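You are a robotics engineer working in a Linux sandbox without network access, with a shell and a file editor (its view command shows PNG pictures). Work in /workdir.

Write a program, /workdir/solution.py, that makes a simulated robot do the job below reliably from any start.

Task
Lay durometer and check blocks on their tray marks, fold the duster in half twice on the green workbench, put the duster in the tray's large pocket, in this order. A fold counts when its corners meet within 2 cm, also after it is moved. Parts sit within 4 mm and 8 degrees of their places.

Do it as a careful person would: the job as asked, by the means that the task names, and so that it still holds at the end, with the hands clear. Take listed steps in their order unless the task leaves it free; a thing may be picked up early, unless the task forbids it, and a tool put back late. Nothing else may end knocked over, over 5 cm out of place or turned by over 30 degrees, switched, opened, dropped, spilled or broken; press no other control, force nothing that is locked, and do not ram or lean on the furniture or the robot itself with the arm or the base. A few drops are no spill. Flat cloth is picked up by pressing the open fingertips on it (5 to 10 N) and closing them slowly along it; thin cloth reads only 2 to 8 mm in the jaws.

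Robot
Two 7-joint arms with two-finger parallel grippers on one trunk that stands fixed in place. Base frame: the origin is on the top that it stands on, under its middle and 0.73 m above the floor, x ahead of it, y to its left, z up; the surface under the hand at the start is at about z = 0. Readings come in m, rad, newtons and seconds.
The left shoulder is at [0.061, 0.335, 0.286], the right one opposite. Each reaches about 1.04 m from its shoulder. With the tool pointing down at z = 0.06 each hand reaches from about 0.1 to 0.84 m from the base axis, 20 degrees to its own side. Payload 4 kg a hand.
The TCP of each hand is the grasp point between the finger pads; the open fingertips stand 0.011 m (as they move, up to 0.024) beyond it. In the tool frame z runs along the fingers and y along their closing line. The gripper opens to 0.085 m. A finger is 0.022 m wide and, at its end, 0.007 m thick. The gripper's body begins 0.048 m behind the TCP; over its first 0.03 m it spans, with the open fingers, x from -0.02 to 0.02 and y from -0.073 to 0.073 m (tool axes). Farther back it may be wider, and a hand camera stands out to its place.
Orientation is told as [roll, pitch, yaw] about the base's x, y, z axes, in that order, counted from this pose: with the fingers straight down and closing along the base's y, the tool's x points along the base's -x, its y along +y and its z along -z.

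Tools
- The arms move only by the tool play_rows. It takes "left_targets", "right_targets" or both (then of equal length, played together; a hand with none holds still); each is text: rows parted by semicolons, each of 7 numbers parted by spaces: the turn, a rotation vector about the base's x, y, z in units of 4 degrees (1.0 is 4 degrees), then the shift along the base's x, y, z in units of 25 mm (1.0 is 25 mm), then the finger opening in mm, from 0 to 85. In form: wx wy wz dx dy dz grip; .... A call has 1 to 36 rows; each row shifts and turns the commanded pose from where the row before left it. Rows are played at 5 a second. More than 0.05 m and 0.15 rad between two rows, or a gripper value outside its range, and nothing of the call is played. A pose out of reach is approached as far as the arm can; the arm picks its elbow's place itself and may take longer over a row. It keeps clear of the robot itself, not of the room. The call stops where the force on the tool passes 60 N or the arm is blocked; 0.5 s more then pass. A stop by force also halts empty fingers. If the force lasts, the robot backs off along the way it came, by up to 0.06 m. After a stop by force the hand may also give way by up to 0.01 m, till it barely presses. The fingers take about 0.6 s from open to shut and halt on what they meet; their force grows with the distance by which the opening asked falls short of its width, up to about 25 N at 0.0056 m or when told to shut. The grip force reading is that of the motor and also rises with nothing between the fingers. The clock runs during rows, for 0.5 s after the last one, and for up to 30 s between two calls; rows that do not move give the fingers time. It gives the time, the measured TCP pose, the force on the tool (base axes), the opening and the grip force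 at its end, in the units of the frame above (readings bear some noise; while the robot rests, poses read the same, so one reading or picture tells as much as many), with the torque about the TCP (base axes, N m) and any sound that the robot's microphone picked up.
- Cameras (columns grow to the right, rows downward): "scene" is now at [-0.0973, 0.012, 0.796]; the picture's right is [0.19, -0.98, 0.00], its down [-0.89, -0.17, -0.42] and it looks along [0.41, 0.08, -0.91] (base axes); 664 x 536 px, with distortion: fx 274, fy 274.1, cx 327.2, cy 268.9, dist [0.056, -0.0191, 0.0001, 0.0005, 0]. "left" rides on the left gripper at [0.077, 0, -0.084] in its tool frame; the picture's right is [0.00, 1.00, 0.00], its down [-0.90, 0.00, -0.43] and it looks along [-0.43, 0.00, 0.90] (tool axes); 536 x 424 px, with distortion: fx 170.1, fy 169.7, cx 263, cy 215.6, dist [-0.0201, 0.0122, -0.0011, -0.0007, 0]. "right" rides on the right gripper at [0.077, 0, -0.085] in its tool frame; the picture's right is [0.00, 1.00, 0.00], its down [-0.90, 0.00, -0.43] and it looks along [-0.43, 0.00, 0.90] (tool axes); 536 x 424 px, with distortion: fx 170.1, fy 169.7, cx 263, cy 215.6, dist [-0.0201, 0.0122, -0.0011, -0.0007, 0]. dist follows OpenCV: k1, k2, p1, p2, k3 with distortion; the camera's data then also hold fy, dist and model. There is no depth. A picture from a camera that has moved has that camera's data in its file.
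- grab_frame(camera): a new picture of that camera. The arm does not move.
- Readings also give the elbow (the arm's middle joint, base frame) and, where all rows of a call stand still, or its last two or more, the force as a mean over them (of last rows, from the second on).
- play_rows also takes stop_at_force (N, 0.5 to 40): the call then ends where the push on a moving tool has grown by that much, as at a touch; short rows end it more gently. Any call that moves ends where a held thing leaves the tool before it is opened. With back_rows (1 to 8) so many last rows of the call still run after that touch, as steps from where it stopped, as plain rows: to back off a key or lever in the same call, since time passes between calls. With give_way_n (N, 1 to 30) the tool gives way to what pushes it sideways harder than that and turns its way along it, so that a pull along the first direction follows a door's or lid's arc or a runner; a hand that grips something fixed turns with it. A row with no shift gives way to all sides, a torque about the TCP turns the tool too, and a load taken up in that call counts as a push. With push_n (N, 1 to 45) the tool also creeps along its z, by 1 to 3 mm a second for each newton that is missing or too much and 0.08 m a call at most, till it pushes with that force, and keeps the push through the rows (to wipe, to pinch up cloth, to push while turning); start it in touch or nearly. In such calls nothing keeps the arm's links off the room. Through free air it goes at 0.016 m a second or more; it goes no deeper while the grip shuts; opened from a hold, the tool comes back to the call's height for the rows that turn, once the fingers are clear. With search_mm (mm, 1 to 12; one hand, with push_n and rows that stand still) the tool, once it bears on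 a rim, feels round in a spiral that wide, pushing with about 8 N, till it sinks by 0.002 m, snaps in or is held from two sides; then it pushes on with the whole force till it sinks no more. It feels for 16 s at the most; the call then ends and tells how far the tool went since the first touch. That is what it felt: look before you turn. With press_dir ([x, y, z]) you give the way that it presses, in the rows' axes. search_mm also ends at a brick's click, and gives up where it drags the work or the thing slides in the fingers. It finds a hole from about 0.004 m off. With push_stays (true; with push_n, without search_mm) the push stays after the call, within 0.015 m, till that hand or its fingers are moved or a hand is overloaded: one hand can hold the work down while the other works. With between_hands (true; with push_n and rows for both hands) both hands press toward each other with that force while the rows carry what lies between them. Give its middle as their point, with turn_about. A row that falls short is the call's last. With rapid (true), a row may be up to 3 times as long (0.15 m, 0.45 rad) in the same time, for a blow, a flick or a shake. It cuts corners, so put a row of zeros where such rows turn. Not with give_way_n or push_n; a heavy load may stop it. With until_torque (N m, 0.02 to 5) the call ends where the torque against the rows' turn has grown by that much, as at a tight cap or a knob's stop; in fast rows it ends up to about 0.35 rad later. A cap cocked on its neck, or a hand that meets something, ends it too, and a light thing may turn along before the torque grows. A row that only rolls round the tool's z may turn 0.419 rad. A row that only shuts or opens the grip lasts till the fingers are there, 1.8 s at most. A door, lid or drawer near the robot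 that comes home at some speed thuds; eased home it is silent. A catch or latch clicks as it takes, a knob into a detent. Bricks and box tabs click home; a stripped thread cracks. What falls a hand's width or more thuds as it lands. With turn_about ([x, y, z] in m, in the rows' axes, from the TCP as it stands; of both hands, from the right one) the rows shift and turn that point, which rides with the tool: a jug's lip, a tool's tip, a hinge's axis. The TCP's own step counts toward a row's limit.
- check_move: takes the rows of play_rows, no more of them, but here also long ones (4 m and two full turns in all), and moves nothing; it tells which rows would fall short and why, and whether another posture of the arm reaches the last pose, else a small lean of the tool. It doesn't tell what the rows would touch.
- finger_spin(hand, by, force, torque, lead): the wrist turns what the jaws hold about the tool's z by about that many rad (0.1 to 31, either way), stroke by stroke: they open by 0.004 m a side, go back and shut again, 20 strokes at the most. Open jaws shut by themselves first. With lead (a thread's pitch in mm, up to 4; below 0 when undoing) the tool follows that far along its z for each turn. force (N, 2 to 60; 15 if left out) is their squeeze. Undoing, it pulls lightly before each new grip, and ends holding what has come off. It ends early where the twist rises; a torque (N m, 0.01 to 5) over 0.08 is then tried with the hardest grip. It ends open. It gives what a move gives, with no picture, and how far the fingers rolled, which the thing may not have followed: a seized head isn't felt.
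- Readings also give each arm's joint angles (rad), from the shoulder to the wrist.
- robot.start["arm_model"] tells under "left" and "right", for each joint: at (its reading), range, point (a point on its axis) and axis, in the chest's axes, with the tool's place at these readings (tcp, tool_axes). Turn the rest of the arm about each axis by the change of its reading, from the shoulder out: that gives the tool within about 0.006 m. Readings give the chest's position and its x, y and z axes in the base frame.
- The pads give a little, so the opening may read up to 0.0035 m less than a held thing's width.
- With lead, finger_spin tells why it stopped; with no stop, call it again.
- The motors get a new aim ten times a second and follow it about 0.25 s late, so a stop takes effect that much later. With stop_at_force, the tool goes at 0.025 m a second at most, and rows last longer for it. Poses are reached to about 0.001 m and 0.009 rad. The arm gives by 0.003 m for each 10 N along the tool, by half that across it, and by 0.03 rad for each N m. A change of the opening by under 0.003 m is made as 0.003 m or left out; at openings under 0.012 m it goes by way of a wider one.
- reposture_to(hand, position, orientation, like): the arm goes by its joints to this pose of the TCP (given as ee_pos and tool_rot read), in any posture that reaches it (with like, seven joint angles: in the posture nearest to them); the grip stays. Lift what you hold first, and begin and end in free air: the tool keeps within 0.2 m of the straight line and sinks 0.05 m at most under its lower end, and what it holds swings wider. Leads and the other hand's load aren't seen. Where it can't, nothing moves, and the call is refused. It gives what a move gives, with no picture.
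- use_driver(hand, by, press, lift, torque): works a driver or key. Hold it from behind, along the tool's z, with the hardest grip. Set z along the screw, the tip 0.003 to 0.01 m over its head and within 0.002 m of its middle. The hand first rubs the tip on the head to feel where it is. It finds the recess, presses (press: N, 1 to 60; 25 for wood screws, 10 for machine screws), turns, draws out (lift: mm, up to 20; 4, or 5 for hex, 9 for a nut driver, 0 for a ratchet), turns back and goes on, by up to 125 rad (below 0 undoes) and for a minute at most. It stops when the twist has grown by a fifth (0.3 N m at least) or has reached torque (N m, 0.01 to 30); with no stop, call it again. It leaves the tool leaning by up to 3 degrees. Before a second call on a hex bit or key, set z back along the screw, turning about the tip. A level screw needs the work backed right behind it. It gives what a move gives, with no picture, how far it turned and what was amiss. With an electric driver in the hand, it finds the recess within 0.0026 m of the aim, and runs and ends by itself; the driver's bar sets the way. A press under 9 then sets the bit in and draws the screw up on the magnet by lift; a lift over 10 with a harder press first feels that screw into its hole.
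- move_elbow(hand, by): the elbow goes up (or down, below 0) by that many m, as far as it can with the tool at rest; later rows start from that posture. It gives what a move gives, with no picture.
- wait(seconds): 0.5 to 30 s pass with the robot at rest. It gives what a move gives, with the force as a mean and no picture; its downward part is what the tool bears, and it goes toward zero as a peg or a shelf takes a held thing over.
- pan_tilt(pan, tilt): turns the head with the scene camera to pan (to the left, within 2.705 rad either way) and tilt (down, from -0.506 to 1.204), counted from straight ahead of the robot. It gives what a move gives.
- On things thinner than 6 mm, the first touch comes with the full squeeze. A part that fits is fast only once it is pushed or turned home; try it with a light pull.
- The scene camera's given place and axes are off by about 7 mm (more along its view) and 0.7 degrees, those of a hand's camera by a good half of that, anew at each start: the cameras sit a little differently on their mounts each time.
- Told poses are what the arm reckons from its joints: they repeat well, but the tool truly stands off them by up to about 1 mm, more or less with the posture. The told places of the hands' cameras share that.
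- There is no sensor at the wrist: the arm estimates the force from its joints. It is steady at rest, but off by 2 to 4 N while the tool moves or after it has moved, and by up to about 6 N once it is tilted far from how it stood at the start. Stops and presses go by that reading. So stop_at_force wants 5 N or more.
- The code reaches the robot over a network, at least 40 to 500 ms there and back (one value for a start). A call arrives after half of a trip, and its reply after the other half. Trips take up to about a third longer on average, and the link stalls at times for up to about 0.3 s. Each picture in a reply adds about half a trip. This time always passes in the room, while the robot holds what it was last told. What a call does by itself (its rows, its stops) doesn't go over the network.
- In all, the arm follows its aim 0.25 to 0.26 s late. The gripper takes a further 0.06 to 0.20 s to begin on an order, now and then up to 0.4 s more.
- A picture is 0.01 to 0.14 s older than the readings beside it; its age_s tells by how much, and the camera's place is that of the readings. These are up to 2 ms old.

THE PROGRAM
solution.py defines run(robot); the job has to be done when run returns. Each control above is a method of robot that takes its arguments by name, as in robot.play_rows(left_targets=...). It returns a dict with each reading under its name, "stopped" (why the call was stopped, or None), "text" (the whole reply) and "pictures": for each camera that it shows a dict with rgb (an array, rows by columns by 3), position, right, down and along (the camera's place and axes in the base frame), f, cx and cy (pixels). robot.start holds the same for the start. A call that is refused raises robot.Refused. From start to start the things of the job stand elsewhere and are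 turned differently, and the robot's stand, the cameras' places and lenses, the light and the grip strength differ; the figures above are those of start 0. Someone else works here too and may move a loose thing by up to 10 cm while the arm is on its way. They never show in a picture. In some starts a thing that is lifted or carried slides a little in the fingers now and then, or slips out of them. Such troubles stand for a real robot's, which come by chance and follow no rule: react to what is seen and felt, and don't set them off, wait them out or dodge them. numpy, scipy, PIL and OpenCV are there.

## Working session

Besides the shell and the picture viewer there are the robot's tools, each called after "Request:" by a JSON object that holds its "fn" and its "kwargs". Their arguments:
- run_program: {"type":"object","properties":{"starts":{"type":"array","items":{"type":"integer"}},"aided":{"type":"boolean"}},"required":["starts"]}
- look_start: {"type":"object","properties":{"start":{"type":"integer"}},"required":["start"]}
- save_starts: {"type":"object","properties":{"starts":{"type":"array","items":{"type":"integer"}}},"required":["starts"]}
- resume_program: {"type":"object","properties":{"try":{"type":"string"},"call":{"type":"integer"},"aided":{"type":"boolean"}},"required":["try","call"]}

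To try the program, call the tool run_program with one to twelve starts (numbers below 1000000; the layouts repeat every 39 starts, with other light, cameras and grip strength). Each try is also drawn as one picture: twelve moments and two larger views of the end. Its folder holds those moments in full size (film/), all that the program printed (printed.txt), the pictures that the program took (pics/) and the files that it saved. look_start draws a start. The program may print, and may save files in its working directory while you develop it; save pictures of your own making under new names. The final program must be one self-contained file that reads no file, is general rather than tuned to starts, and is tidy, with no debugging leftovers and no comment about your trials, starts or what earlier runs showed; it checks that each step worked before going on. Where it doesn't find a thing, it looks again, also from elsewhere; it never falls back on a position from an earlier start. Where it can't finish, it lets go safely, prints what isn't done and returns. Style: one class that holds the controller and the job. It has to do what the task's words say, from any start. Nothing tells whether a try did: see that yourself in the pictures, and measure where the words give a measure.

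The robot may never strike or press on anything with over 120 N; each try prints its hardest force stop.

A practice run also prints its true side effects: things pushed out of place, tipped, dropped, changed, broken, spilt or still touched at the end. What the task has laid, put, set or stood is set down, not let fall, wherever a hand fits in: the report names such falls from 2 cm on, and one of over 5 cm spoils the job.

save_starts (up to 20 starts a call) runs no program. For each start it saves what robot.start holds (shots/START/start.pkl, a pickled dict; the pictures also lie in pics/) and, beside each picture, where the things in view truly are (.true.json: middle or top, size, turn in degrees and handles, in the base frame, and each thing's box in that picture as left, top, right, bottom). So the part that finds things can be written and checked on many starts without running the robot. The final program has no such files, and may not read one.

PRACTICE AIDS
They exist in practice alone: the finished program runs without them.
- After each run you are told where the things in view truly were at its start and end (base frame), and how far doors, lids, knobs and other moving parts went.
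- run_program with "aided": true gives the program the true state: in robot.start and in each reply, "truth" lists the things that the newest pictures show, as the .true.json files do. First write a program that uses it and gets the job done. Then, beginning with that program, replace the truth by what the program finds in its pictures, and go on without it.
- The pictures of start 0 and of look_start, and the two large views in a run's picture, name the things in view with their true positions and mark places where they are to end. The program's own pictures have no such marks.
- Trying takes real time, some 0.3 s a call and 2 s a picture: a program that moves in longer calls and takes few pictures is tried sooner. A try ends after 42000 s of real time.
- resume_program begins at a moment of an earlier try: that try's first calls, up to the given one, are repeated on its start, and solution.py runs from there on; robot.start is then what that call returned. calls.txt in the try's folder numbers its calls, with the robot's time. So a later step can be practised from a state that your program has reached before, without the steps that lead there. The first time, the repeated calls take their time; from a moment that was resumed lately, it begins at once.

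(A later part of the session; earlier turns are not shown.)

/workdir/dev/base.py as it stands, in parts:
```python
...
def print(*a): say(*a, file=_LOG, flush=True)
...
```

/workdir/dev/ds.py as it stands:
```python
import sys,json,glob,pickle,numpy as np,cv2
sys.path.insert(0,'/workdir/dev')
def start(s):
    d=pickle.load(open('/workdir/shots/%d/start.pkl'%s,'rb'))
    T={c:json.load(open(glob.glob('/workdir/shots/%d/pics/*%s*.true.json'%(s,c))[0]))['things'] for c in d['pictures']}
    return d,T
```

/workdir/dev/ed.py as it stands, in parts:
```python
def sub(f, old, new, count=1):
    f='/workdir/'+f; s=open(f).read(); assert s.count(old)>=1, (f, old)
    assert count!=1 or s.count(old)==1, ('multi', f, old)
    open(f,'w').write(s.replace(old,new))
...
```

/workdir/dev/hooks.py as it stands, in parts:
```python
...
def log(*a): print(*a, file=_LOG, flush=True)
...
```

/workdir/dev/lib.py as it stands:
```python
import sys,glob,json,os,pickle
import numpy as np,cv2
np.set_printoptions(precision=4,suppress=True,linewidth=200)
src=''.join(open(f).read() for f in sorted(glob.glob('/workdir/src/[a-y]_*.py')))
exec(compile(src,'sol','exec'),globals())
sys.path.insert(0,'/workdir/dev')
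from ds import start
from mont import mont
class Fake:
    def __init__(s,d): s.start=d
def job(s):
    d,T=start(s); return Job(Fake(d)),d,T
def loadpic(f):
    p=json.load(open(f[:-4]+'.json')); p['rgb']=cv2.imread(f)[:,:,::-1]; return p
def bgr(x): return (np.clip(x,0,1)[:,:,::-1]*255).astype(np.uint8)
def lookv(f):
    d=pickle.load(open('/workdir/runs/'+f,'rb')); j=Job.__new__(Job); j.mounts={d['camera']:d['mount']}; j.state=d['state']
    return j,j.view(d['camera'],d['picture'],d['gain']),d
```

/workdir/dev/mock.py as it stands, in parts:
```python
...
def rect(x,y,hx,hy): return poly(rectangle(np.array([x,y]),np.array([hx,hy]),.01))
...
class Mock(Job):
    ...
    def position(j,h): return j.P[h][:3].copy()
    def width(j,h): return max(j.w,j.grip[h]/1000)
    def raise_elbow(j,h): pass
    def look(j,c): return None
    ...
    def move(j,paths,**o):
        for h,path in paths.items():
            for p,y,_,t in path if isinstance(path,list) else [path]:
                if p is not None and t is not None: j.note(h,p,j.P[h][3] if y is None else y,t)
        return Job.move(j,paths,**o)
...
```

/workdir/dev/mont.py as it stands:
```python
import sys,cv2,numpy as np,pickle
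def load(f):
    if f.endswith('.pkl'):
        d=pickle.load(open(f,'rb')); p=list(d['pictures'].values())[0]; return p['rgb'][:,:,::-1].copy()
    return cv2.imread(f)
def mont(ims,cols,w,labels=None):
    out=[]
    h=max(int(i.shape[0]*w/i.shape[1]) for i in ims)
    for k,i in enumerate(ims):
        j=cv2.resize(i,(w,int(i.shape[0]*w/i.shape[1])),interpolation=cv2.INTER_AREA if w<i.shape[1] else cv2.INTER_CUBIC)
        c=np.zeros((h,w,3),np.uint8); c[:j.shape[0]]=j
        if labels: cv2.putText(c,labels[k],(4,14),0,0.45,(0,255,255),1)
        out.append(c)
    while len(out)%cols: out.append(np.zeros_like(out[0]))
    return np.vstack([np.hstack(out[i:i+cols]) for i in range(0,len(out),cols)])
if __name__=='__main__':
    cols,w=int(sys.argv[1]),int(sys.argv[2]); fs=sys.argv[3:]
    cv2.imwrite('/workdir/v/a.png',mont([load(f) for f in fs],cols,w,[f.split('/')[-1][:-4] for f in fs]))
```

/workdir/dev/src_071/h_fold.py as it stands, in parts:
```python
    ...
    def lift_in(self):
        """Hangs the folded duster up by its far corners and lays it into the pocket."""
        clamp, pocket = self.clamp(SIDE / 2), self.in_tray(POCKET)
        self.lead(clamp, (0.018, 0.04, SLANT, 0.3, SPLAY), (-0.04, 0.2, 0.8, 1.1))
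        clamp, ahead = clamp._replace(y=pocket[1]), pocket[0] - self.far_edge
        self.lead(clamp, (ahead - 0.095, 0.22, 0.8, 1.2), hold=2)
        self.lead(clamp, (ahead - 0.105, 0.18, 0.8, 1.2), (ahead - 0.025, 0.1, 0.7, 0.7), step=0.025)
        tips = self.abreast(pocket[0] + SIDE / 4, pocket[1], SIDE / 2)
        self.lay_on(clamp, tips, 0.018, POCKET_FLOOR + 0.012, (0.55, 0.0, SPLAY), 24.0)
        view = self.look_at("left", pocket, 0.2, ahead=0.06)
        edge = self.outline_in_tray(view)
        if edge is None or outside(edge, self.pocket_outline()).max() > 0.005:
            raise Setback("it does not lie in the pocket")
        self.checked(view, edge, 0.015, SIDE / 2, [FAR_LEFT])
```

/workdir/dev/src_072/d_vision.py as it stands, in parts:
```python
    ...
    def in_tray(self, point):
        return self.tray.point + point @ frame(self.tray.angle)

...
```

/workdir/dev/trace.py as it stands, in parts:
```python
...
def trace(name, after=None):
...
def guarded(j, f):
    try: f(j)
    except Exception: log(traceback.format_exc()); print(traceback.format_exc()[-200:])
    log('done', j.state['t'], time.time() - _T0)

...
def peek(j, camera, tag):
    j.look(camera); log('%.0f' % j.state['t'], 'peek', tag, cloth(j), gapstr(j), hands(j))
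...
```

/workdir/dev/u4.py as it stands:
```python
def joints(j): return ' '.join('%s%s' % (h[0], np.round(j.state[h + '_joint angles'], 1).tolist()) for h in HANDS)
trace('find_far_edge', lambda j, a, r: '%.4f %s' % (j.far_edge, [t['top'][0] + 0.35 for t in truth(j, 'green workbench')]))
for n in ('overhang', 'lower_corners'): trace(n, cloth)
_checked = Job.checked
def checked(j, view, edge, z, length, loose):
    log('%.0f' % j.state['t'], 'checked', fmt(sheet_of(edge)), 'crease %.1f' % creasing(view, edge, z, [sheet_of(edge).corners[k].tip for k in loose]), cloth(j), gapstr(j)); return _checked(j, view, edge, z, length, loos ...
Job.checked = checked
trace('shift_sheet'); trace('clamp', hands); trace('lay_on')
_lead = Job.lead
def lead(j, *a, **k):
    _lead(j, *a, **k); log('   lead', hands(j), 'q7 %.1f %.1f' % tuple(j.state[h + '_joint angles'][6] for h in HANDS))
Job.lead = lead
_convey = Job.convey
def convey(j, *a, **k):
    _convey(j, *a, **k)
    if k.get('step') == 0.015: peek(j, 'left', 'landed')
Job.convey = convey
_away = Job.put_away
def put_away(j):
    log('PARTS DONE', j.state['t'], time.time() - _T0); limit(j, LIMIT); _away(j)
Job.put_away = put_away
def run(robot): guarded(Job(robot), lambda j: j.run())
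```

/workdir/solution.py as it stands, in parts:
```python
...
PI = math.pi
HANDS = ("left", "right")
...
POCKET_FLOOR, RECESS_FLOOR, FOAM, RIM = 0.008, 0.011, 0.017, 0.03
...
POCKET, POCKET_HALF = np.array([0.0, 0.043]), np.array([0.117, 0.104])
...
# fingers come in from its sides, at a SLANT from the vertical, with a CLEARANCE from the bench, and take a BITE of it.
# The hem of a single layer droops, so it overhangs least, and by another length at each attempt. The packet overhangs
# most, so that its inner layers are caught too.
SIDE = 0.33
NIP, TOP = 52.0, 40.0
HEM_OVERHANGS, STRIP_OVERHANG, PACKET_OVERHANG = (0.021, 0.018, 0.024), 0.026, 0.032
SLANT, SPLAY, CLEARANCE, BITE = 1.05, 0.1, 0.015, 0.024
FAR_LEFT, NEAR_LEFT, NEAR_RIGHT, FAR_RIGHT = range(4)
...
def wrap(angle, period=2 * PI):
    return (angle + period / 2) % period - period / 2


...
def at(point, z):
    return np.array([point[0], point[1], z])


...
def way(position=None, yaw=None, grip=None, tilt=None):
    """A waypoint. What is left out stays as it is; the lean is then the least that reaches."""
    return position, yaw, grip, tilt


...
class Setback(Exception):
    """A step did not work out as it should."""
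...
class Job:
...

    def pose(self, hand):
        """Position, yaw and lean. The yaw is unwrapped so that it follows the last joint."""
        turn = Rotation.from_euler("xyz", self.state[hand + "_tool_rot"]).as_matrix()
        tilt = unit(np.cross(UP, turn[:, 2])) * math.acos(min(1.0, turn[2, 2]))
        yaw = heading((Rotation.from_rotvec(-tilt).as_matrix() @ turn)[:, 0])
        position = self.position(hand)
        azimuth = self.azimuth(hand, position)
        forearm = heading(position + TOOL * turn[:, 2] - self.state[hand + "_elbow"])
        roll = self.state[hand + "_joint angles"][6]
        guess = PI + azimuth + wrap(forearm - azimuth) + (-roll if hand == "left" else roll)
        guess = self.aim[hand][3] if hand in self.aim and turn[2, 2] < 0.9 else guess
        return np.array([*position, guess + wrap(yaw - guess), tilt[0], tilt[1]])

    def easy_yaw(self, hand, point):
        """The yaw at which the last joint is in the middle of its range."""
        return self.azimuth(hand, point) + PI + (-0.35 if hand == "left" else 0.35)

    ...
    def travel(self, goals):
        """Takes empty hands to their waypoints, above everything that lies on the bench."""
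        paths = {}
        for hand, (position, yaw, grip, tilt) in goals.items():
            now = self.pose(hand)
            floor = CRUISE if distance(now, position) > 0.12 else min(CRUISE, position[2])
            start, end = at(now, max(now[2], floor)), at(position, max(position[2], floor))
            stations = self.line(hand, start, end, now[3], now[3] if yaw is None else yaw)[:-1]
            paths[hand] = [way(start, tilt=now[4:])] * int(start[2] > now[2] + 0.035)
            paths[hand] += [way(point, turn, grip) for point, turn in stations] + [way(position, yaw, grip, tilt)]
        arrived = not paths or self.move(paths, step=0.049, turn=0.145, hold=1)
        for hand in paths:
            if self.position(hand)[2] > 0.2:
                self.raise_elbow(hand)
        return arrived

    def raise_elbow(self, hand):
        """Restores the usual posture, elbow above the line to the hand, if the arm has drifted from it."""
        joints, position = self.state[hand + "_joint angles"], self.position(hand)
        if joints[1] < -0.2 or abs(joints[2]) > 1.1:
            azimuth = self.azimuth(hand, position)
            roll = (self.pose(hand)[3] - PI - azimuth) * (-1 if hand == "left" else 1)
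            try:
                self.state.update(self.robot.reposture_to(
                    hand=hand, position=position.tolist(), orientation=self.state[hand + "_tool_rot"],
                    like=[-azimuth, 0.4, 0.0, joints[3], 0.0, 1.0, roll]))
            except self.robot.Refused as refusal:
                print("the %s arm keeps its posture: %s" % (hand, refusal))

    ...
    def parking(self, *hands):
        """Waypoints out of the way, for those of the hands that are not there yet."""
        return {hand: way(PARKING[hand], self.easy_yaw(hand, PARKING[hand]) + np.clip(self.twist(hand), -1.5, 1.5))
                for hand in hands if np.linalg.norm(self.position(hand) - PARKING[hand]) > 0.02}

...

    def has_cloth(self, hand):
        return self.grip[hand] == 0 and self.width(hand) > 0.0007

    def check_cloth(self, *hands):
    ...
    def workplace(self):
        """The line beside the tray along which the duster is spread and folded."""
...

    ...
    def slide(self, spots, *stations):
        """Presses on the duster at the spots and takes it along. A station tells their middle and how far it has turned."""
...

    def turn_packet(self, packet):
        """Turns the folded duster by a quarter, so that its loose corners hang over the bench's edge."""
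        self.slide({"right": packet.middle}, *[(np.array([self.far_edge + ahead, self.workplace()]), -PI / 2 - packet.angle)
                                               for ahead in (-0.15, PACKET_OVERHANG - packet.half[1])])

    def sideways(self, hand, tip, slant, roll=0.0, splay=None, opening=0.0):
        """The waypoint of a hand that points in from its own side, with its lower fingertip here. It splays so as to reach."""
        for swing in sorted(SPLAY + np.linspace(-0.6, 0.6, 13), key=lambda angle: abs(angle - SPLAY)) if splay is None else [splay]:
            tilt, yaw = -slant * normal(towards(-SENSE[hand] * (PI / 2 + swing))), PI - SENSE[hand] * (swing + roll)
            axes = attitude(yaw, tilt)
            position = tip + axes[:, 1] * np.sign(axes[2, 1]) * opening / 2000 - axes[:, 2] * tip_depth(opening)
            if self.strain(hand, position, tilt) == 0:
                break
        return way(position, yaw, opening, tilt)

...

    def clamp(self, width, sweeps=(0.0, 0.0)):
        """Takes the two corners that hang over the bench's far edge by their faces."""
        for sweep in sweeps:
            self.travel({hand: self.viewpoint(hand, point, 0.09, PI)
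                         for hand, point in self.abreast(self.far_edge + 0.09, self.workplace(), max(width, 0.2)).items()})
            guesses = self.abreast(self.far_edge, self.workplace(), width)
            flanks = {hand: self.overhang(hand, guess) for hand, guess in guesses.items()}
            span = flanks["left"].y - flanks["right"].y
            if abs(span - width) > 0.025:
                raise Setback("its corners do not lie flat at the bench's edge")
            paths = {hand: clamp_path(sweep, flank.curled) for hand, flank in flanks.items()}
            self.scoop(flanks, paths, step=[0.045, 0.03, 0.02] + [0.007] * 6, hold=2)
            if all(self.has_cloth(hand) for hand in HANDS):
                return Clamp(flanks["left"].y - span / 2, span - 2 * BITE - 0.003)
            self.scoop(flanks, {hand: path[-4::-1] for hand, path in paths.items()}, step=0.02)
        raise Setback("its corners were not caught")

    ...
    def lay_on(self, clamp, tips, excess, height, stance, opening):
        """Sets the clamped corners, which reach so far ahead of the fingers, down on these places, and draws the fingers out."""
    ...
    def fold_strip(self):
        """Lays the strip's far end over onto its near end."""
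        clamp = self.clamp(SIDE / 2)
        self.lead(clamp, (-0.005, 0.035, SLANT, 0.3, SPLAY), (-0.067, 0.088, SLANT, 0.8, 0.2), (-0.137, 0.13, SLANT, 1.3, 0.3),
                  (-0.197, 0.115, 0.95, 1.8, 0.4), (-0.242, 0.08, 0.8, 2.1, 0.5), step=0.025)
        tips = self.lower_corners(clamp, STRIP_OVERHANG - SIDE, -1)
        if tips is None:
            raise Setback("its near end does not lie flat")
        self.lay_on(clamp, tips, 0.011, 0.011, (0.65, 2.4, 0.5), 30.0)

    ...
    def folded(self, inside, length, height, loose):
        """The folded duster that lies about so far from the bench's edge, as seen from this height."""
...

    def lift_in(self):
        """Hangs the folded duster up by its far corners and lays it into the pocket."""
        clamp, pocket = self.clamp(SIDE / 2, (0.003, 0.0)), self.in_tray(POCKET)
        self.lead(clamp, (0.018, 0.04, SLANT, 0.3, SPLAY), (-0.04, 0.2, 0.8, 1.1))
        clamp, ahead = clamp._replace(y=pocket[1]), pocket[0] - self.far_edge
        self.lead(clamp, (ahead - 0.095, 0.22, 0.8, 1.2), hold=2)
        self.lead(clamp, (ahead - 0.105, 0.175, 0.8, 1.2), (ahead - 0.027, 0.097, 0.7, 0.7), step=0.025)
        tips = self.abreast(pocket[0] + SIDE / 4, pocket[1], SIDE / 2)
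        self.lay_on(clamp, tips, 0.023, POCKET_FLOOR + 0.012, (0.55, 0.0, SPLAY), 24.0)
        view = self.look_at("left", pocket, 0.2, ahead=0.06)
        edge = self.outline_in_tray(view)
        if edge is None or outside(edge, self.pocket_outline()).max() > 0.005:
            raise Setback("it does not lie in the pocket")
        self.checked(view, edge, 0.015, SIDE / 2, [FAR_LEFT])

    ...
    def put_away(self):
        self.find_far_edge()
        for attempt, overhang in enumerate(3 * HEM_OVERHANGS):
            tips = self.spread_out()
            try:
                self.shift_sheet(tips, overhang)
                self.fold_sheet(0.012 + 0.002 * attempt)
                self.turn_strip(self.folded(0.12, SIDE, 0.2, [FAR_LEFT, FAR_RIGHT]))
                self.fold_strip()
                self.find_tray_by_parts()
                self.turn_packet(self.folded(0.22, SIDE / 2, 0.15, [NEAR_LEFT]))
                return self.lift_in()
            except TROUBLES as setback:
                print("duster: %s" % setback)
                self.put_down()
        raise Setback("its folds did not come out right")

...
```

```bash
cd /workdir/runs; for r in 046 054 061 071 072; do for d in ${r}_*; do echo -n "$d $(stat -c %y $d/solution.py | cut -c12-19) $(stat -c %y $d/pics/000_scene.png | cut -c12-19) $(stat -c %y $d/film.png | cut -c12-19) $(tail -1 $d/calls.txt | cut -d' ' -f2) $(grep -h '^done' $d/log.txt 2>/dev/null)"; echo; done; done; cat ../dev/r8.py; cat ../dev/r7.py; cat ../dev/ed.py
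```

```text
046_start11 23:30:09 00:00:00 00:00:00 589.8 done 589.8 3681.7576711177826
046_start36 23:31:05 00:00:00 00:00:00 525.0 done 525.0 2597.9566214084625
046_start39 23:31:05 00:00:00 00:00:00 441.5 done 441.5 2246.8113508224487
046_start40 23:30:07 00:00:00 00:00:00 302.8 done 302.8 947.7912323474884
046_start43 23:30:09 00:00:00 00:00:00 461.2 done 461.2 1277.7895467281342
046_start46 23:30:59 00:00:00 00:00:00 658.8 done 658.8 3673.5054535865784
046_start48 23:31:05 00:00:00 00:00:00 599.0 done 599.0 2668.8760273456573
046_start54 23:30:09 00:00:00 00:00:00 621.4 done 621.4 3372.3923840522766
046_start55 23:30:57 00:00:00 00:00:00 419.7 done 419.7 1223.2455999851227
046_start56 23:30:10 00:00:00 00:00:00 473.0 done 473.0 2611.0770473480225
046_start57 23:31:06 00:00:00 00:00:00 420.3 done 420.3 2130.2300021648407
046_start58 23:30:03 00:00:00 00:00:00 772.5 done 772.5 2008.1369278430939
054_start120 09:23:43 00:00:00 00:00:00 635.5 done 635.5 3659.462441444397
054_start127 09:23:42 00:00:00 00:00:00 526.0 done 526.0 3226.5400478839874
054_start141 09:23:44 00:00:00 00:00:00 861.5 done 861.3 6611.553294181824
054_start154 09:23:44 00:00:00 00:00:00 475.7 done 475.7 2759.492885351181
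054_start20 09:23:44 00:00:00 00:00:00 520.0 done 520.0 2762.6539721488953
054_start33 09:23:44 00:00:00 00:00:00 660.0 done 660.0 4535.980997800827
061_start1020 14:34:07 00:00:00 00:00:00 1242.8 
061_start1022 14:34:10 00:00:00 00:00:00 749.3 
061_start1023 14:34:10 00:00:00 00:00:00 1672.9 
061_start1027 14:34:03 00:00:00 00:00:00 648.3 
061_start1029 14:34:08 00:00:00 00:00:00 497.5 
061_start1032 14:34:10 00:00:00 00:00:00 463.1 
071_start2028 00:36:14 00:00:00 00:00:00 447.8 
071_start2031 00:36:16 00:00:00 00:00:00 673.9 
071_start2039 00:36:14 00:00:00 00:00:00 821.5 
071_start2049 00:36:14 00:00:00 00:00:00 479.3 
071_start2057 00:36:15 00:00:00 00:00:00 612.0 
071_start2065 00:36:16 00:00:00 00:00:00 442.1 
072_start2035 02:03:44 00:00:00 00:00:00 1693.1 
072_start2044 02:03:44 00:00:00 00:00:00 491.1 
072_start2053 02:03:40 00:00:00 00:00:00 522.2 
072_start2061 02:03:43 00:00:00 00:00:00 646.6 
072_start2069 02:03:43 00:00:00 00:00:00 512.9 
072_start2081 02:03:44 00:00:00 00:00:00 691.9 
def experiment(j):
    tips = j.spread_out()
    j.shift_sheet(tips, HEM_OVERHANGS[0])
    try: j.fold_sheet(-1.0)
    except Setback: j.put_down()
    j.shift_sheet(j.spread_out(), HEM_OVERHANGS[1])
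    j.fold_sheet(0.014)
    j.folded(0.12, SIDE, 0.2, [FAR_LEFT, FAR_RIGHT])
def report(s):
    far = far_corners(s); log('far', fmt(far), fmt(far and flat_tips(s.edge, far, 1)), [fmt(corner_of(s.edge, c.tip, c.inward)) for c in s.corners[::3]]); return dict(zip(HANDS, s.corners[::3]))
def iron(j, corners):
    level = {hand: Pinch(c.tip + DEPTH * c.inward, -c.inward, j.corner_yaw(hand, c), OPEN) for hand, c in corners.items()}
    heeled = {hand: p._replace(heel=HEEL) for hand, p in level.items()}
    j.travel({hand: j.jaws(hand, p, 14.0, 0.05) for hand, p in heeled.items()})
    heights = j.press(heeled, 0.03, 14.0); peek(j, 'left', 'pressed')
    j.move({hand: [j.jaws(hand, p, o, heights[hand]) for o in np.linspace(14, OPEN, 6)] for hand, p in heeled.items()}, pressing=True); peek(j, 'left', 'opened')
    j.move({hand: [j.jaws(hand, p._replace(heel=h), OPEN, heights[hand]) for h in (HEEL * 2 / 3, HEEL / 3, 0.0)] for hand, p in level.items()}, pressing=True, hold=1); peek(j, 'left', 'level')
    j.gather(level, heights); peek(j, 'left', 'gathered')
    j.spread({hand: p._replace(opening=OPEN + 4) for hand, p in level.items()}); peek(j, 'left', 'lifted')
def experiment(j):
    s = j.sheet(np.array([0.32, j.workplace()]))
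    iron(j, report(s)); s = j.sheet(s.middle); report(s)
def sub(f, old, new, count=1):
    f='/workdir/'+f; s=open(f).read(); assert s.count(old)>=1, (f, old)
    assert count!=1 or s.count(old)==1, ('multi', f, old)
    open(f,'w').write(s.replace(old,new))
A,C,D,P,F,G,H,I='src/a_head.py','src/c_motion.py','src/d_vision.py','src/e_parts.py','src/f_cloth.py','src/g_unfold.py','src/h_fold.py','src/i_job.py'
```

```bash
cd /workdir/dev; python - <<'E'
from ed import *
sub(C,'''        roll = self.state[hand + "_joint angles"][6]
''','''        roll = wrap(self.state[hand + "_joint angles"][6] + PI * self.is_flipped(hand))
''')
sub(C,'''    def pose(self, hand):
''','''    def is_flipped(self, hand):
        """Whether the wrist bends the other way than usual, which shifts the last joint's range by half a turn."""
        return self.state[hand + "_joint angles"][5] < 0

    def pose(self, hand):
''')
sub(C,'''        for hand, (position, yaw, grip, tilt) in goals.items():
            now = self.pose(hand)
''','''        for hand, (position, yaw, grip, tilt) in goals.items():
            if self.is_flipped(hand):
                self.move({hand: way(at(self.position(hand), max(self.position(hand)[2], 0.22)))}, hold=1)
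                self.restore_posture(hand)
            now = self.pose(hand)
''')
sub(C,'''                self.raise_elbow(hand)
''','''                self.restore_posture(hand)
''')
sub(C,'''    def raise_elbow(self, hand):
''','''    def restore_posture(self, hand):
''')
sub(C,'''        if joints[1] < -0.2 or abs(joints[2]) > 1.1:
''','''        if joints[1] < -0.2 or abs(joints[2]) > 1.1 or self.is_flipped(hand):
''')
E
grep -n raise_elbow ../src/*.py *.py | cut -c1-100; sed -i 's/raise_elbow/restore_posture/g' trace.py mock.py
cat > w1.py <<'E'
def flip(j, hand, side):
    q = list(j.state[hand + '_joint angles']); like = q[:4] + [side * 3.0, -q[5], wrap(q[6] + PI)]
    try:
        j.state.update(j.robot.reposture_to(hand=hand, position=j.position(hand).tolist(), orientation=j.state[hand + '_tool_rot'], like=like))
        log('flip', hand, q, '->', j.state[hand + '_joint angles'], j.state['t'], j.pose(hand).round(2))
    except j.robot.Refused as e: log('flip refused', e)
def experiment(j):
    j.travel(j.parking(*HANDS))
    for hand, point, tw, side, goal in (('left', (0.42, 0.44), 1.0, 1, (0.36, 0.0)), ('left', (0.31, 0.15), 1.3, -1, (0.42, 0.44)), ('left', (0.52, 0.44), -1.0, 1, (0.42, 0.44)),
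                                  ('right', (0.3, -0.2), 1.0, 1, (0.33, -0.6)), ('right', (0.55, -0.2), -1.0, -1, (0.33, -0.6))):
        j.travel({hand: way(at(point, 0.22), j.easy_yaw(hand, point) + tw)}); log('at', j.pose(hand).round(2))
        flip(j, hand, side)
        j.move({hand: way(at(point, 0.11))}); log('low', j.state[hand + '_joint angles'], j.pose(hand).round(2))
        ok = j.travel({hand: way(at(goal, 0.15), j.easy_yaw(hand, goal) - tw)}); log('travel', ok, j.state[hand + '_joint angles'], j.pose(hand).round(2), j.state['t'])
        j.travel(j.parking(hand))
def run(robot): guarded(Job(robot), experiment)
E
cd ..; cat src/[a-y]_*.py dev/hooks.py dev/trace.py dev/w1.py > solution.py; python -m py_compile solution.py; rm -rf __pycache__
```

```text
mock.py:16:    def raise_elbow(j,h): pass
trace.py:49:_raise = Job.raise_elbow
trace.py:50:def raise_elbow(j, h):
trace.py:53:Job.raise_elbow = raise_elbow
```

Request:
{"fn": "run_program", "kwargs": {"starts": [2035], "aided": true}}

```text
start 2035: the program ran to its end; ended at 196 s after 37 calls; force stops 0; side effects: none; picture: runs/073_start2035/film.png
truly, at the start (base frame, m): dial durometer middle [0.422, -0.378, 0.012], turned -93.0 degrees; check block middle [0.534, -0.198, 0.01], turned 164.0 degrees; check block middle [0.218, -0.328, 0.01], turned 52.0 degrees; check block middle [0.478, -0.198, 0.01], turned -149.0 degrees; duster middle [0.397, -0.001, 0.017], its own corners [[0.485, -0.051, 0.027], [0.494, 0.058, 0.018], [0.374, 0.154, 0.001], [0.355, -0.081, 0.001]], 36% lying open; green workbench top [0.27, 0.083, 0.0], turned 90.0 degrees; tray's large pocket top [0.367, 0.345, 0.008], turned 90.0 degrees; wooden kit tray middle [0.41, 0.345, 0.015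], turned 90.0 degrees
truly, at the end (base frame, m): dial durometer middle [0.422, -0.378, 0.012], turned -93.0 degrees; check block middle [0.534, -0.198, 0.01], turned 164.0 degrees; check block middle [0.218, -0.328, 0.01], turned 52.0 degrees; check block middle [0.478, -0.198, 0.01], turned -149.0 degrees; duster middle [0.397, -0.001, 0.017], its own corners [[0.485, -0.051, 0.027], [0.494, 0.058, 0.018], [0.374, 0.154, 0.001], [0.355, -0.081, 0.001]], 36% lying open; green workbench top [0.27, 0.083, 0.0], turned 90.0 degrees; tray's large pocket top [0.367, 0.345, 0.008], turned 90.0 degrees; wooden kit tray middle [0.41, 0.345, 0.015], turned 90.0 degrees
```

```bash
cd /workdir; cat runs/073_start2035/log.txt | cut -c1-330
```

```text
at [ 0.42  0.44  0.22  4.08 -0.01  0.  ]
flip left [-0.202, 0.26, 0.126, 1.857, -0.042, 1.03, -0.595] -> [-0.12, 0.26, 0.225, 1.859, 3.068, -1.031, 2.576] 19.3 [ 0.42  0.44  0.22  4.08 -0.01  0.  ]
low [-0.148, 0.447, 0.197, 2.033, 3.009, -0.674, 2.632] [0.42 0.44 0.11 4.08 0.   0.  ]
reposture left [-0.117, 0.257, 0.23, 1.862, 3.068, -1.031, 2.58] [-0.346, 0.262, -0.054, 1.854, 0.012, 1.03, -0.654] 12.399999999999999
travel True [0.298, 0.658, -0.84, 1.721, 0.559, 1.028, 0.855] [0.36 0.   0.15 0.95 0.01 0.  ] 41.0
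at [0.31 0.15 0.22 3.45 0.   0.  ]
flip left [0.656, 0.112, 0.037, 2.047, -0.002, 0.984, -0.93] -> [0.12, 0.152, -0.567, 2.028, -3.042, -0.993, 2.091] 60.8 [0.31 0.15 0.22 3.46 0.   0.  ]
low [0.23, 0.382, -0.499, 2.225, -2.819, -0.6, 1.862] [ 0.31  0.15  0.11  3.45  0.   -0.  ]
reposture left [0.054, 0.15, -0.641, 2.039, -3.03, -0.981, 2.077] [0.365, 0.119, -0.284, 2.047, 0.044, 0.976, -0.986] 10.900000000000006
travel True [-0.483, 0.38, -0.234, 1.969, 0.117, 0.806, 1.548] [ 0.42  0.44  0.15  1.78 -0.    0.  ] 79.0
at [0.52 0.44 0.22 2.02 0.   0.  ]
flip left [-0.361, 0.476, -0.192, 1.534, 0.099, 1.143, 1.269] -> [-0.079, 0.471, 0.234, 1.541, 3.028, -1.15, -1.681] 94.0 [ 0.52  0.44  0.22  2.02 -0.    0.01]
low [0.075, 0.639, 0.482, 1.716, 2.773, -0.876, -1.454] [ 0.52  0.44  0.11  2.02 -0.   -0.  ]
reposture left [0.136, 0.492, 0.572, 1.562, 2.859, -1.168, -1.524] [-0.262, 0.457, -0.035, 1.548, 0.017, 1.129, 1.344] 13.599999999999994
travel True [0.045, 0.379, 0.459, 1.99, -0.234, 0.817, -0.386] [ 0.42  0.44  0.15  4.07 -0.   -0.01] 114.9
reposture right [-0.686, 0.225, -1.349, 2.105, 0.258, 1.007, 1.066] [-0.024, 0.058, -0.538, 2.119, 0.031, 0.979, 1.335] 3.3999999999999915
at [ 0.3  -0.2   0.22  5.01 -0.    0.01]
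flip right [-0.024, 0.058, -0.538, 2.119, 0.031, 0.979, 1.335] -> [-1.723, -1.094, -0.974, 2.114, 2.295, -1.768, -0.356] 135.9 [ 0.3  -0.2   0.22  5.01  0.    0.  ]
low [-1.782, -1.274, -1.183, 2.307, 2.053, -1.641, -0.253] [ 0.3  -0.2   0.11  5.01 -0.    0.  ]
reposture right [-1.724, -1.096, -0.972, 2.112, 2.297, -1.765, -0.358] [0.11, 0.045, -0.4, 2.124, 0.03, 0.977, 1.34] 11.099999999999994
travel True [-0.525, 0.384, 0.34, 1.969, -0.171, 0.813, -0.463] [ 0.33 -0.6   0.15  1.72 -0.   -0.  ] 156.7
at [ 0.55 -0.2   0.22  2.76 -0.    0.  ]
flip right [0.23, 0.541, -0.045, 1.412, 0.028, 1.192, -0.658] -> [0.127, 0.552, -0.222, 1.41, -3.011, -1.196, 2.4] 175.9 [ 0.55 -0.2   0.22  2.76 -0.01 -0.  ]
low [-0.028, 0.73, -0.478, 1.559, -2.758, -0.951, 2.192] [ 0.55 -0.2   0.11  2.76  0.    0.  ]
reposture right [-0.056, 0.6, -0.536, 1.401, -2.833, -1.223, 2.257] [0.091, 0.557, -0.265, 1.412, 0.141, 1.192, -0.752] 11.599999999999994
travel True [-1.077, 0.408, -0.377, 1.951, 0.199, 0.815, 1.162] [ 0.33 -0.6   0.15  3.71 -0.   -0.01] 194.6
done 196.1 517.8597872257233
```

```bash
cd /workdir/dev; python - <<'E'
from ed import *
sub(A,'''# The hem of a single layer droops, so it overhangs least, and by another length at each attempt. The packet overhangs
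# most, so that its inner layers are caught too.
''','''# Too little overhang leaves inner layers out, and with too much the lowest one droops, so each attempt has another length.
# The jaws tell by their width whether they have caught ONE_LAYER at least, or all FOUR_LAYERS of the folded duster.
''')
sub(A,'''HEM_OVERHANGS, STRIP_OVERHANG, PACKET_OVERHANG = (0.021, 0.018, 0.024), 0.026, 0.032
''','''HEM_OVERHANGS, STRIP_OVERHANG, PACKET_OVERHANGS = (0.021, 0.018, 0.024), 0.026, (0.026, 0.022, 0.028)
ONE_LAYER, FOUR_LAYERS = 0.0007, 0.00295
''')
sub(F,'''    def has_cloth(self, hand):
        return self.grip[hand] == 0 and self.width(hand) > 0.0007
''','''    def has_cloth(self, hand, thickness=ONE_LAYER):
        return self.grip[hand] == 0 and self.width(hand) > thickness
''')
s=open('/workdir/'+H).read()
a=s.index('    def turn_packet'); b=s.index('    def sideways')
s=s[:a]+s[b:]
open('/workdir/'+H,'w').write(s)
sub(H,'''    def clamp(self, width, sweeps=(0.0, 0.0)):
''','''    def clamp(self, width, sweeps, thickness=ONE_LAYER):
''')
sub(H,'''            if all(self.has_cloth(hand) for hand in HANDS):
''','''            if self.has_cloth("left", thickness) and self.has_cloth("right"):
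''')
sub(H,'''        clamp = self.clamp(SIDE / 2)
''','''        clamp = self.clamp(SIDE / 2, (0.0, 0.0))
''')
sub(H,'''    def lift_in(self):
        """Hangs the folded duster up by its far corners and lays it into the pocket."""
        clamp, pocket = self.clamp(SIDE / 2, (0.003, 0.0)), self.in_tray(POCKET)
''','''    def take_packet(self):
        """Turns the folded duster, so that its loose corners hang over the bench's edge at the left, and clamps all its layers."""
        packet, quarters = self.folded(0.22, SIDE / 2, 0.15, [NEAR_LEFT]), 1
        for overhang in PACKET_OVERHANGS:
            inside, beyond = (np.array([self.far_edge + x, self.workplace()]) for x in (-0.15, overhang - packet.half[quarters]))
            self.slide({"right": packet.middle}, *[(point, -quarters * PI / 2 - packet.angle) for point in (inside, beyond)])
            try:
                return self.clamp(SIDE / 2, (0.0,), FOUR_LAYERS), overhang
            except Setback as setback:
                print("duster: %s" % setback)
            self.slide({"right": beyond}, (inside, 0.0))
            packet, quarters = self.folded(0.15, SIDE / 2, 0.15, [FAR_LEFT]), 0
        raise Setback("its layers do not come into the fingers together")

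    def lift_in(self, clamp, overhang):
        """Hangs the folded duster up by its clamped corners and lays it into the pocket."""
        pocket = self.in_tray(POCKET)
''')
sub(H,'''(ahead - 0.105, 0.175, 0.8, 1.2), (ahead - 0.027, 0.097, 0.7, 0.7)''','''(ahead - 0.105, 0.18, 0.8, 1.2), (ahead - 0.025, 0.1, 0.7, 0.7)''')
sub(H,'''self.lay_on(clamp, tips, 0.023, POCKET_FLOOR''','''self.lay_on(clamp, tips, overhang - 0.008, POCKET_FLOOR''')
sub(I,'''                self.turn_packet(self.folded(0.22, SIDE / 2, 0.15, [NEAR_LEFT]))
                return self.lift_in()
''','''                return self.lift_in(*self.take_packet())
''')
E
cat > w2.py <<'E'
PACKET_OVERHANGS = (0.033, 0.024, 0.022, 0.028)
_clamp2 = Job.clamp; _first = [True]
def clamp2(j, width, sweeps, thickness=ONE_LAYER):
    if thickness == FOUR_LAYERS and _first[0]: sweeps = (0.003,); _first[0] = False
    return _clamp2(j, width, sweeps, thickness)
Job.clamp = clamp2
_scoop = Job.scoop
def scoop(j, flanks, paths, **k):
    _scoop(j, flanks, paths, **k); peek(j, 'left', 'scooped' if 'hold' in k else 'backed')
Job.scoop = scoop
_lead2 = Job.lead
def lead2(j, clamp, *a, **k):
    _lead2(j, clamp, *a, **k)
    if a[-1][2:4] in ((0.8, 1.1), (0.8, 1.2)):
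        for c in ('left', 'right', 'scene'): peek(j, c, 'hanging ' + c)
Job.lead = lead2
trace('take_packet')
E
cd ..; (cat src/[a-y]_*.py dev/hooks.py dev/trace.py dev/u4.py dev/w2.py; echo "LIMIT = 620") > solution.py; python -m py_compile solution.py; rm -rf __pycache__; cat dev/mock.py; awk 'length>132' src/*.py; grep -n "def find_far_edge" -A22 src/d_vision.py
```

```text
from lib import *
os.chdir('/tmp')
exec(compile(''.join(open('/workdir/dev/%s.py'%n).read() for n in ('hooks','trace','u4')),'dev','exec'),globals())
Job.look=lambda j,c: None
def poly(P):
    P=np.array(P,float); return np.vstack([np.linspace(a,b,max(2,int(distance(a,b)/0.0015)),endpoint=False) for a,b in zip(P,np.roll(P,-1,0))])
def rect(x,y,hx,hy): return poly(rectangle(np.array([x,y]),np.array([hx,hy]),.01))
import lib; creasing=lib.creasing=lambda *a: 2.0
class Mock(Job):
    def setup(j,xc,yc):
        j.P={h:Job(j.robot).pose(h) for h in HANDS}; j.far_edge=xc+.35; j.bench=rectangle(np.array([xc,yc]),np.array([.35,.55]),0); j.tray=Place(np.array([xc+.14,yc+.262]),PI/2,0)
        j.shape=poly(rectangle(np.array([xc+.12,yc-.1]),.09,.3)); j.rep={}; j.stage=''; j.state['stopped']=None; j.w=.0019; j.rows=0; j.taut=.26; j.next=[]
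    def pose(j,h): return j.P[h].copy()
    def position(j,h): return j.P[h][:3].copy()
    def width(j,h): return max(j.w,j.grip[h]/1000)
    def restore_posture(j,h): pass
    def look(j,c): return None
    def outline(j,*a): return j.shape
    def outline_in_tray(j,*a): return poly(rectangle(j.in_tray(POCKET),.08,0)) if j.stage in('stow','fetch') else None
    def part(j,v,n,near): return near
    def note(j,h,p,yaw,t):
        r=j.rep.setdefault(j.stage,{}).setdefault(h[0],[0,0,0,9]); r[:3]=max(r[0],np.linalg.norm(t)),max(r[1],j.strain(h,p,t)),max(r[2],abs(yaw-j.easy_yaw(h,p)))
    def move(j,paths,**o):
        for h,path in paths.items():
            for p,y,_,t in path if isinstance(path,list) else [path]:
                if p is not None and t is not None: j.note(h,p,j.P[h][3] if y is None else y,t)
        return Job.move(j,paths,**o)
    def play(j,rows,**o):
        n=len(next(iter(rows.values()))); j.rows+=n+3
        for h,R in rows.items():
            R=np.array(R); assert np.linalg.norm(R[:,3:6],axis=1).max()<=2 and np.linalg.norm(R[:,:3],axis=1).max()*4<=8.59,(j.stage,R)
            j.P[h]=j.aim[h].copy()
        return True
    def tauten(j,most): return Job.tauten(j,min(most,j.taut))
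    def clamp(j,w,*a):
        r=Job.clamp(j,w,*a)
        if j.next: j.shape=j.next.pop(0)
        return r
def script(j):
    j.stage='trail'; e=j.locate(); p=np.array([.36,max(min(j.tray_side()+.02,.12)-.5,-.42)])
    j.shape=poly([p,p+(.1,.17),p+(0,.30),p+(-.1,.17)]); j.taut=.33
    end=j.draw_out(e.edge)
    oe=j.over_edge
    def over(y,span,length):
        j.shape=nxt(y,span); return oe(y,span,length)
    j.over_edge=over
    nxt=lambda y,span: poly([(.22,y+.2),(.48,y+.02),(.28,y-.2)])
    j.stage='drape'; j.drape(end)
    near=min(j.far_edge-.33,.25)
    nxt=lambda y,span: poly(rectangle(np.array([near+.13,y]),np.array([.165,.165]),.02))
    j.stage='flat'; s=j.lay_flat(); side=j.best_side(s.edge)
    j.stage='again'; j.take_corners(side); s=j.lay_flat(.25)
    e,y=j.far_edge,j.workplace()
    j.stage='comb'; j.smooth(far_corners(s)); j.stage='out'; j.shift_sheet(j.spread_out(),.021)
    j.stage='back'; j.shape=rect(e+.032-.165,y,.165,.165); j.next=[rect(e-.035-.0825,y,.0825,.165)]
    try: j.fold_sheet(-1)
    except Setback as x: assert 'lower' in str(x)
    j.stage='f1'; j.shape=rect(e+.032-.165,y,.165,.165); j.next=[rect(e-.035-.0825,y,.0825,.165)]; j.fold_sheet(.012)
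    j.stage='turn'; j.turn_strip(j.folded(.12,SIDE,.2,[0,3]))
    j.stage='f2'; j.shape=rect(e+.032-.165,y,.165,.0825); j.next=[rect(e-.22,y,.0825,.0825)]; j.fold_strip(); j.find_tray_by_parts()
    j.stage='turn2'; j.turn_packet(j.folded(.22,SIDE/2,.15,[1]))
    j.stage='stow'; j.shape=rect(e+.032-.0825,y,.0825,.0825); j.lift_in(); j.stage='fetch'; j.locate(); j.stage='end'; j.put_down(); j.grip['left']=0; j.put_down(); j.grip={h:0 for h in HANDS}; j.put_down()
if __name__=='__main__':
  for xc,yc in [(.17,.133),(.27,.133),(.27,-.117),(.17,-.117),(.22,-.167)]:
    d,T=start(0); j=Mock(Fake(d)); j.setup(xc,yc); script(j)
    print(xc,yc,'t',j.rows/5)
    print('   ',' | '.join(k+' '+' '.join('%s:%.2f%s/%.1f'%(h,r[0],'!%.3f'%r[1] if r[1]>.002 else '',r[2]) for h,r in v.items()) for k,v in j.rep.items()))
244:    def find_far_edge(self):
245-        """Measures how far ahead the bench ends, from right above: where its green drops off for the last time."""
246-        guess = np.array([self.bench[:, 0].max() - 0.02, self.tray_side() - 0.1])
247-        plan = plan_view(self.look_at("left", guess - (0.02, 0.0), 0.1, PI), guess, (0.06, 0.08), 0.0, 0.0005)
248-        red, green, blue = np.median(plan.rgb, axis=1).T
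249-        drops = np.convolve((2 * green - red - blue) / (green + 0.05), np.repeat([-0.1, 0.1], 10), "valid")
250-        if drops.max() < 0.03:
251-            raise Setback("the bench's far edge was not found")
252-        last = np.flatnonzero(drops > 0.6 * drops.max())[-1]
253-        self.far_edge = plan.grid[10 + max(range(max(last - 10, 0), last + 1), key=drops.__getitem__), 0, 0]
254-
255-    def find_heap(self, view):
256-        """The outline of the duster, wherever it lies on the bench outside the tray."""
257-        plan = self.overview(view)
258-        cloth = coloured(plan, "orange") & (outside(plan.grid, self.bench) < 0.02)
259-        if self.tray:
260-            cloth &= outside(plan.grid, self.tray_outline()) > 0.015
261-        found = patches(plan, opened(plan, cloth, 0.003), 0.005)
262-        if found:
263-            self.heap = cv2.convexHull(plan.grid[found[0]].astype(np.float32))[:, 0].astype(float)
264-        return bool(found)
265-
266-    def find_tray(self, view):
```

```bash
cd /workdir/dev; python - <<'E'
s=open('mock.py').read()
old=s[s.index("    j.stage='turn2'"):s.index("; j.stage='fetch'")]
new='''    j.stage='turn2'; fo=j.folded; W=[.0034,.0025]
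    def folded(inside,*a):
        j.shape=rect(e-inside,y,.0825,.0825); r=fo(inside,*a); j.shape=rect(e+.026-.0825,y,.0825,.0825); j.w=W.pop(); return r
    j.folded=folded; got=j.take_packet(); print(got)
    j.stage='stow'; j.lift_in(*got)'''
open('mock.py','w').write(s.replace(old,new))
E
grep -n "solution\|src/" lib.py | head; python mock.py 2>&1 | cut -c1-420 | tail -20; cd ..; head -c 300 solution.py; tail -5 solution.py
```

```text
4:src=''.join(open(f).read() for f in sorted(glob.glob('/workdir/src/[a-y]_*.py')))
duster: its corners were not caught
(Clamp(y=np.float64(-0.029535007749961248), span=np.float64(0.11402174956875226)), 0.022)
0.17 0.133 t 340.6
    trail r:0.20/1.9 | drape l:0.00/1.4 r:0.00/1.1 | flat l:0.00/1.6 r:0.12/1.7 | again l:0.00/1.6 r:0.12/1.7 | comb l:0.04/0.1 r:0.04/0.2 | out l:0.04/1.0 r:0.04/1.3 | back l:1.05!0.003/1.5 r:1.05!0.003/1.7 | f1 l:1.05/0.8 r:1.05/0.8 | turn r:0.00/1.7 l:0.00/2.2 | f2 l:1.05/2.2 r:1.05/1.7 | turn2 r:1.05/1.4 l:1.05/0.9 | stow l:1.05/1.9 r:1.05/1.4 | fetch l:0.02/1.3 r:0.00/1.4 | end l:0.00/2.5 r:0.00/2.5
duster: its corners were not caught
(Clamp(y=np.float64(-0.029535007749961248), span=np.float64(0.11402174956875226)), 0.022)
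0.27 0.133 t 342.4
    trail r:0.20/1.7 | drape l:0.18/1.4 r:0.02/1.0 | flat l:0.22/1.6 r:0.16/1.7 | again l:0.22/1.6 r:0.16/1.7 | comb l:0.04/0.1 r:0.04/0.3 | out l:0.04/0.9 r:0.04/1.2 | back l:1.05/1.7 r:1.05/1.8 | f1 l:1.05/0.7 r:1.05/0.8 | turn r:0.00/1.6 l:0.00/2.0 | f2 l:1.05/2.0 r:1.05/1.9 | turn2 r:1.05/1.2 l:1.05/0.8 | stow l:1.05/1.5 r:1.05/1.3 | fetch l:0.00/1.3 r:0.00/1.3 | end l:0.00/2.5 r:0.00/2.3
duster: its corners were not caught
(Clamp(y=np.float64(-0.19453500774996124), span=np.float64(0.11402174956875226)), 0.022)
0.27 -0.117 t 345.4
    trail r:0.10/1.2 | drape l:0.34/1.5 r:0.02/1.3 | flat l:0.44/1.5 r:0.22/2.0 | again l:0.44/1.4 r:0.22/2.0 | comb l:0.04/0.3 r:0.04/0.6 | out l:0.04/1.1 r:0.04/0.8 | back l:1.05/1.4 r:1.05/2.5 | f1 l:1.05/0.9 r:1.05/1.1 | turn r:0.00/1.2 l:0.00/2.2 | f2 l:1.05/2.2 r:1.05/2.4 | turn2 r:1.05/0.8 l:1.05/1.0 | stow l:1.05/1.1 r:1.05/1.1 | fetch l:0.18/1.5 r:0.00/1.0 | end l:0.00/2.9 r:0.00/1.5
duster: its corners were not caught
(Clamp(y=np.float64(-0.19453500774996124), span=np.float64(0.11402174956875226)), 0.022)
0.17 -0.117 t 345.0
    trail r:0.10/1.2 | drape l:0.10/1.6 r:0.02/1.4 | flat l:0.20/1.6 r:0.44/2.0 | again l:0.20/1.3 r:0.44/2.0 | comb l:0.04/0.4 r:0.04/0.7 | out l:0.04/1.2 r:0.04/1.0 | back l:1.05/1.2 r:1.05/2.6 | f1 l:1.05/1.0 r:1.05/1.1 | turn r:0.00/1.2 l:0.00/2.4 | f2 l:1.05/2.3 r:1.05/2.3 | turn2 r:1.05/1.0 l:1.05/1.1 | stow l:1.05/1.1 r:1.05/1.2 | fetch l:0.18/1.5 r:0.00/1.2 | end l:0.00/2.9 r:0.00/1.6
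duster: its corners were not caught
(Clamp(y=np.float64(-0.24453500774996126), span=np.float64(0.11402174956875231)), 0.022)
0.22 -0.167 t 345.8
    trail r:0.08/1.3 | drape l:0.30/1.5 r:0.00/1.4 | flat l:0.40/1.5 r:0.26/2.2 | again l:0.40/1.3 r:0.26/2.2 | comb l:0.04/0.4 r:0.04/0.7 | out l:0.04/1.2 r:0.04/0.7 | back l:1.05/1.2 r:1.05/2.8 | f1 l:1.05/1.0 r:1.05/1.3 | turn r:0.00/1.1 l:0.00/2.3 | f2 l:1.05/2.3 r:1.05/2.6 | turn2 r:1.05/0.9 l:1.05/1.1 | stow l:1.05/1.1 r:1.05/1.1 | fetch l:0.30/1.5 r:0.00/1.0 | end l:0.12/2.9 r:0.00/1.3
"""Lays the durometer and the check blocks on their marks, folds the duster twice and puts it into the tray's pocket.

Pictures are redrawn as maps of a level plane, in which things are measured. The parts go to their marks with the left
hand; the right one brings those that lie too far away. The du    if a[-1][2:4] in ((0.8, 1.1), (0.8, 1.2)):
        for c in ('left', 'right', 'scene'): peek(j, c, 'hanging ' + c)
Job.lead = lead2
trace('take_packet')
LIMIT = 620
```

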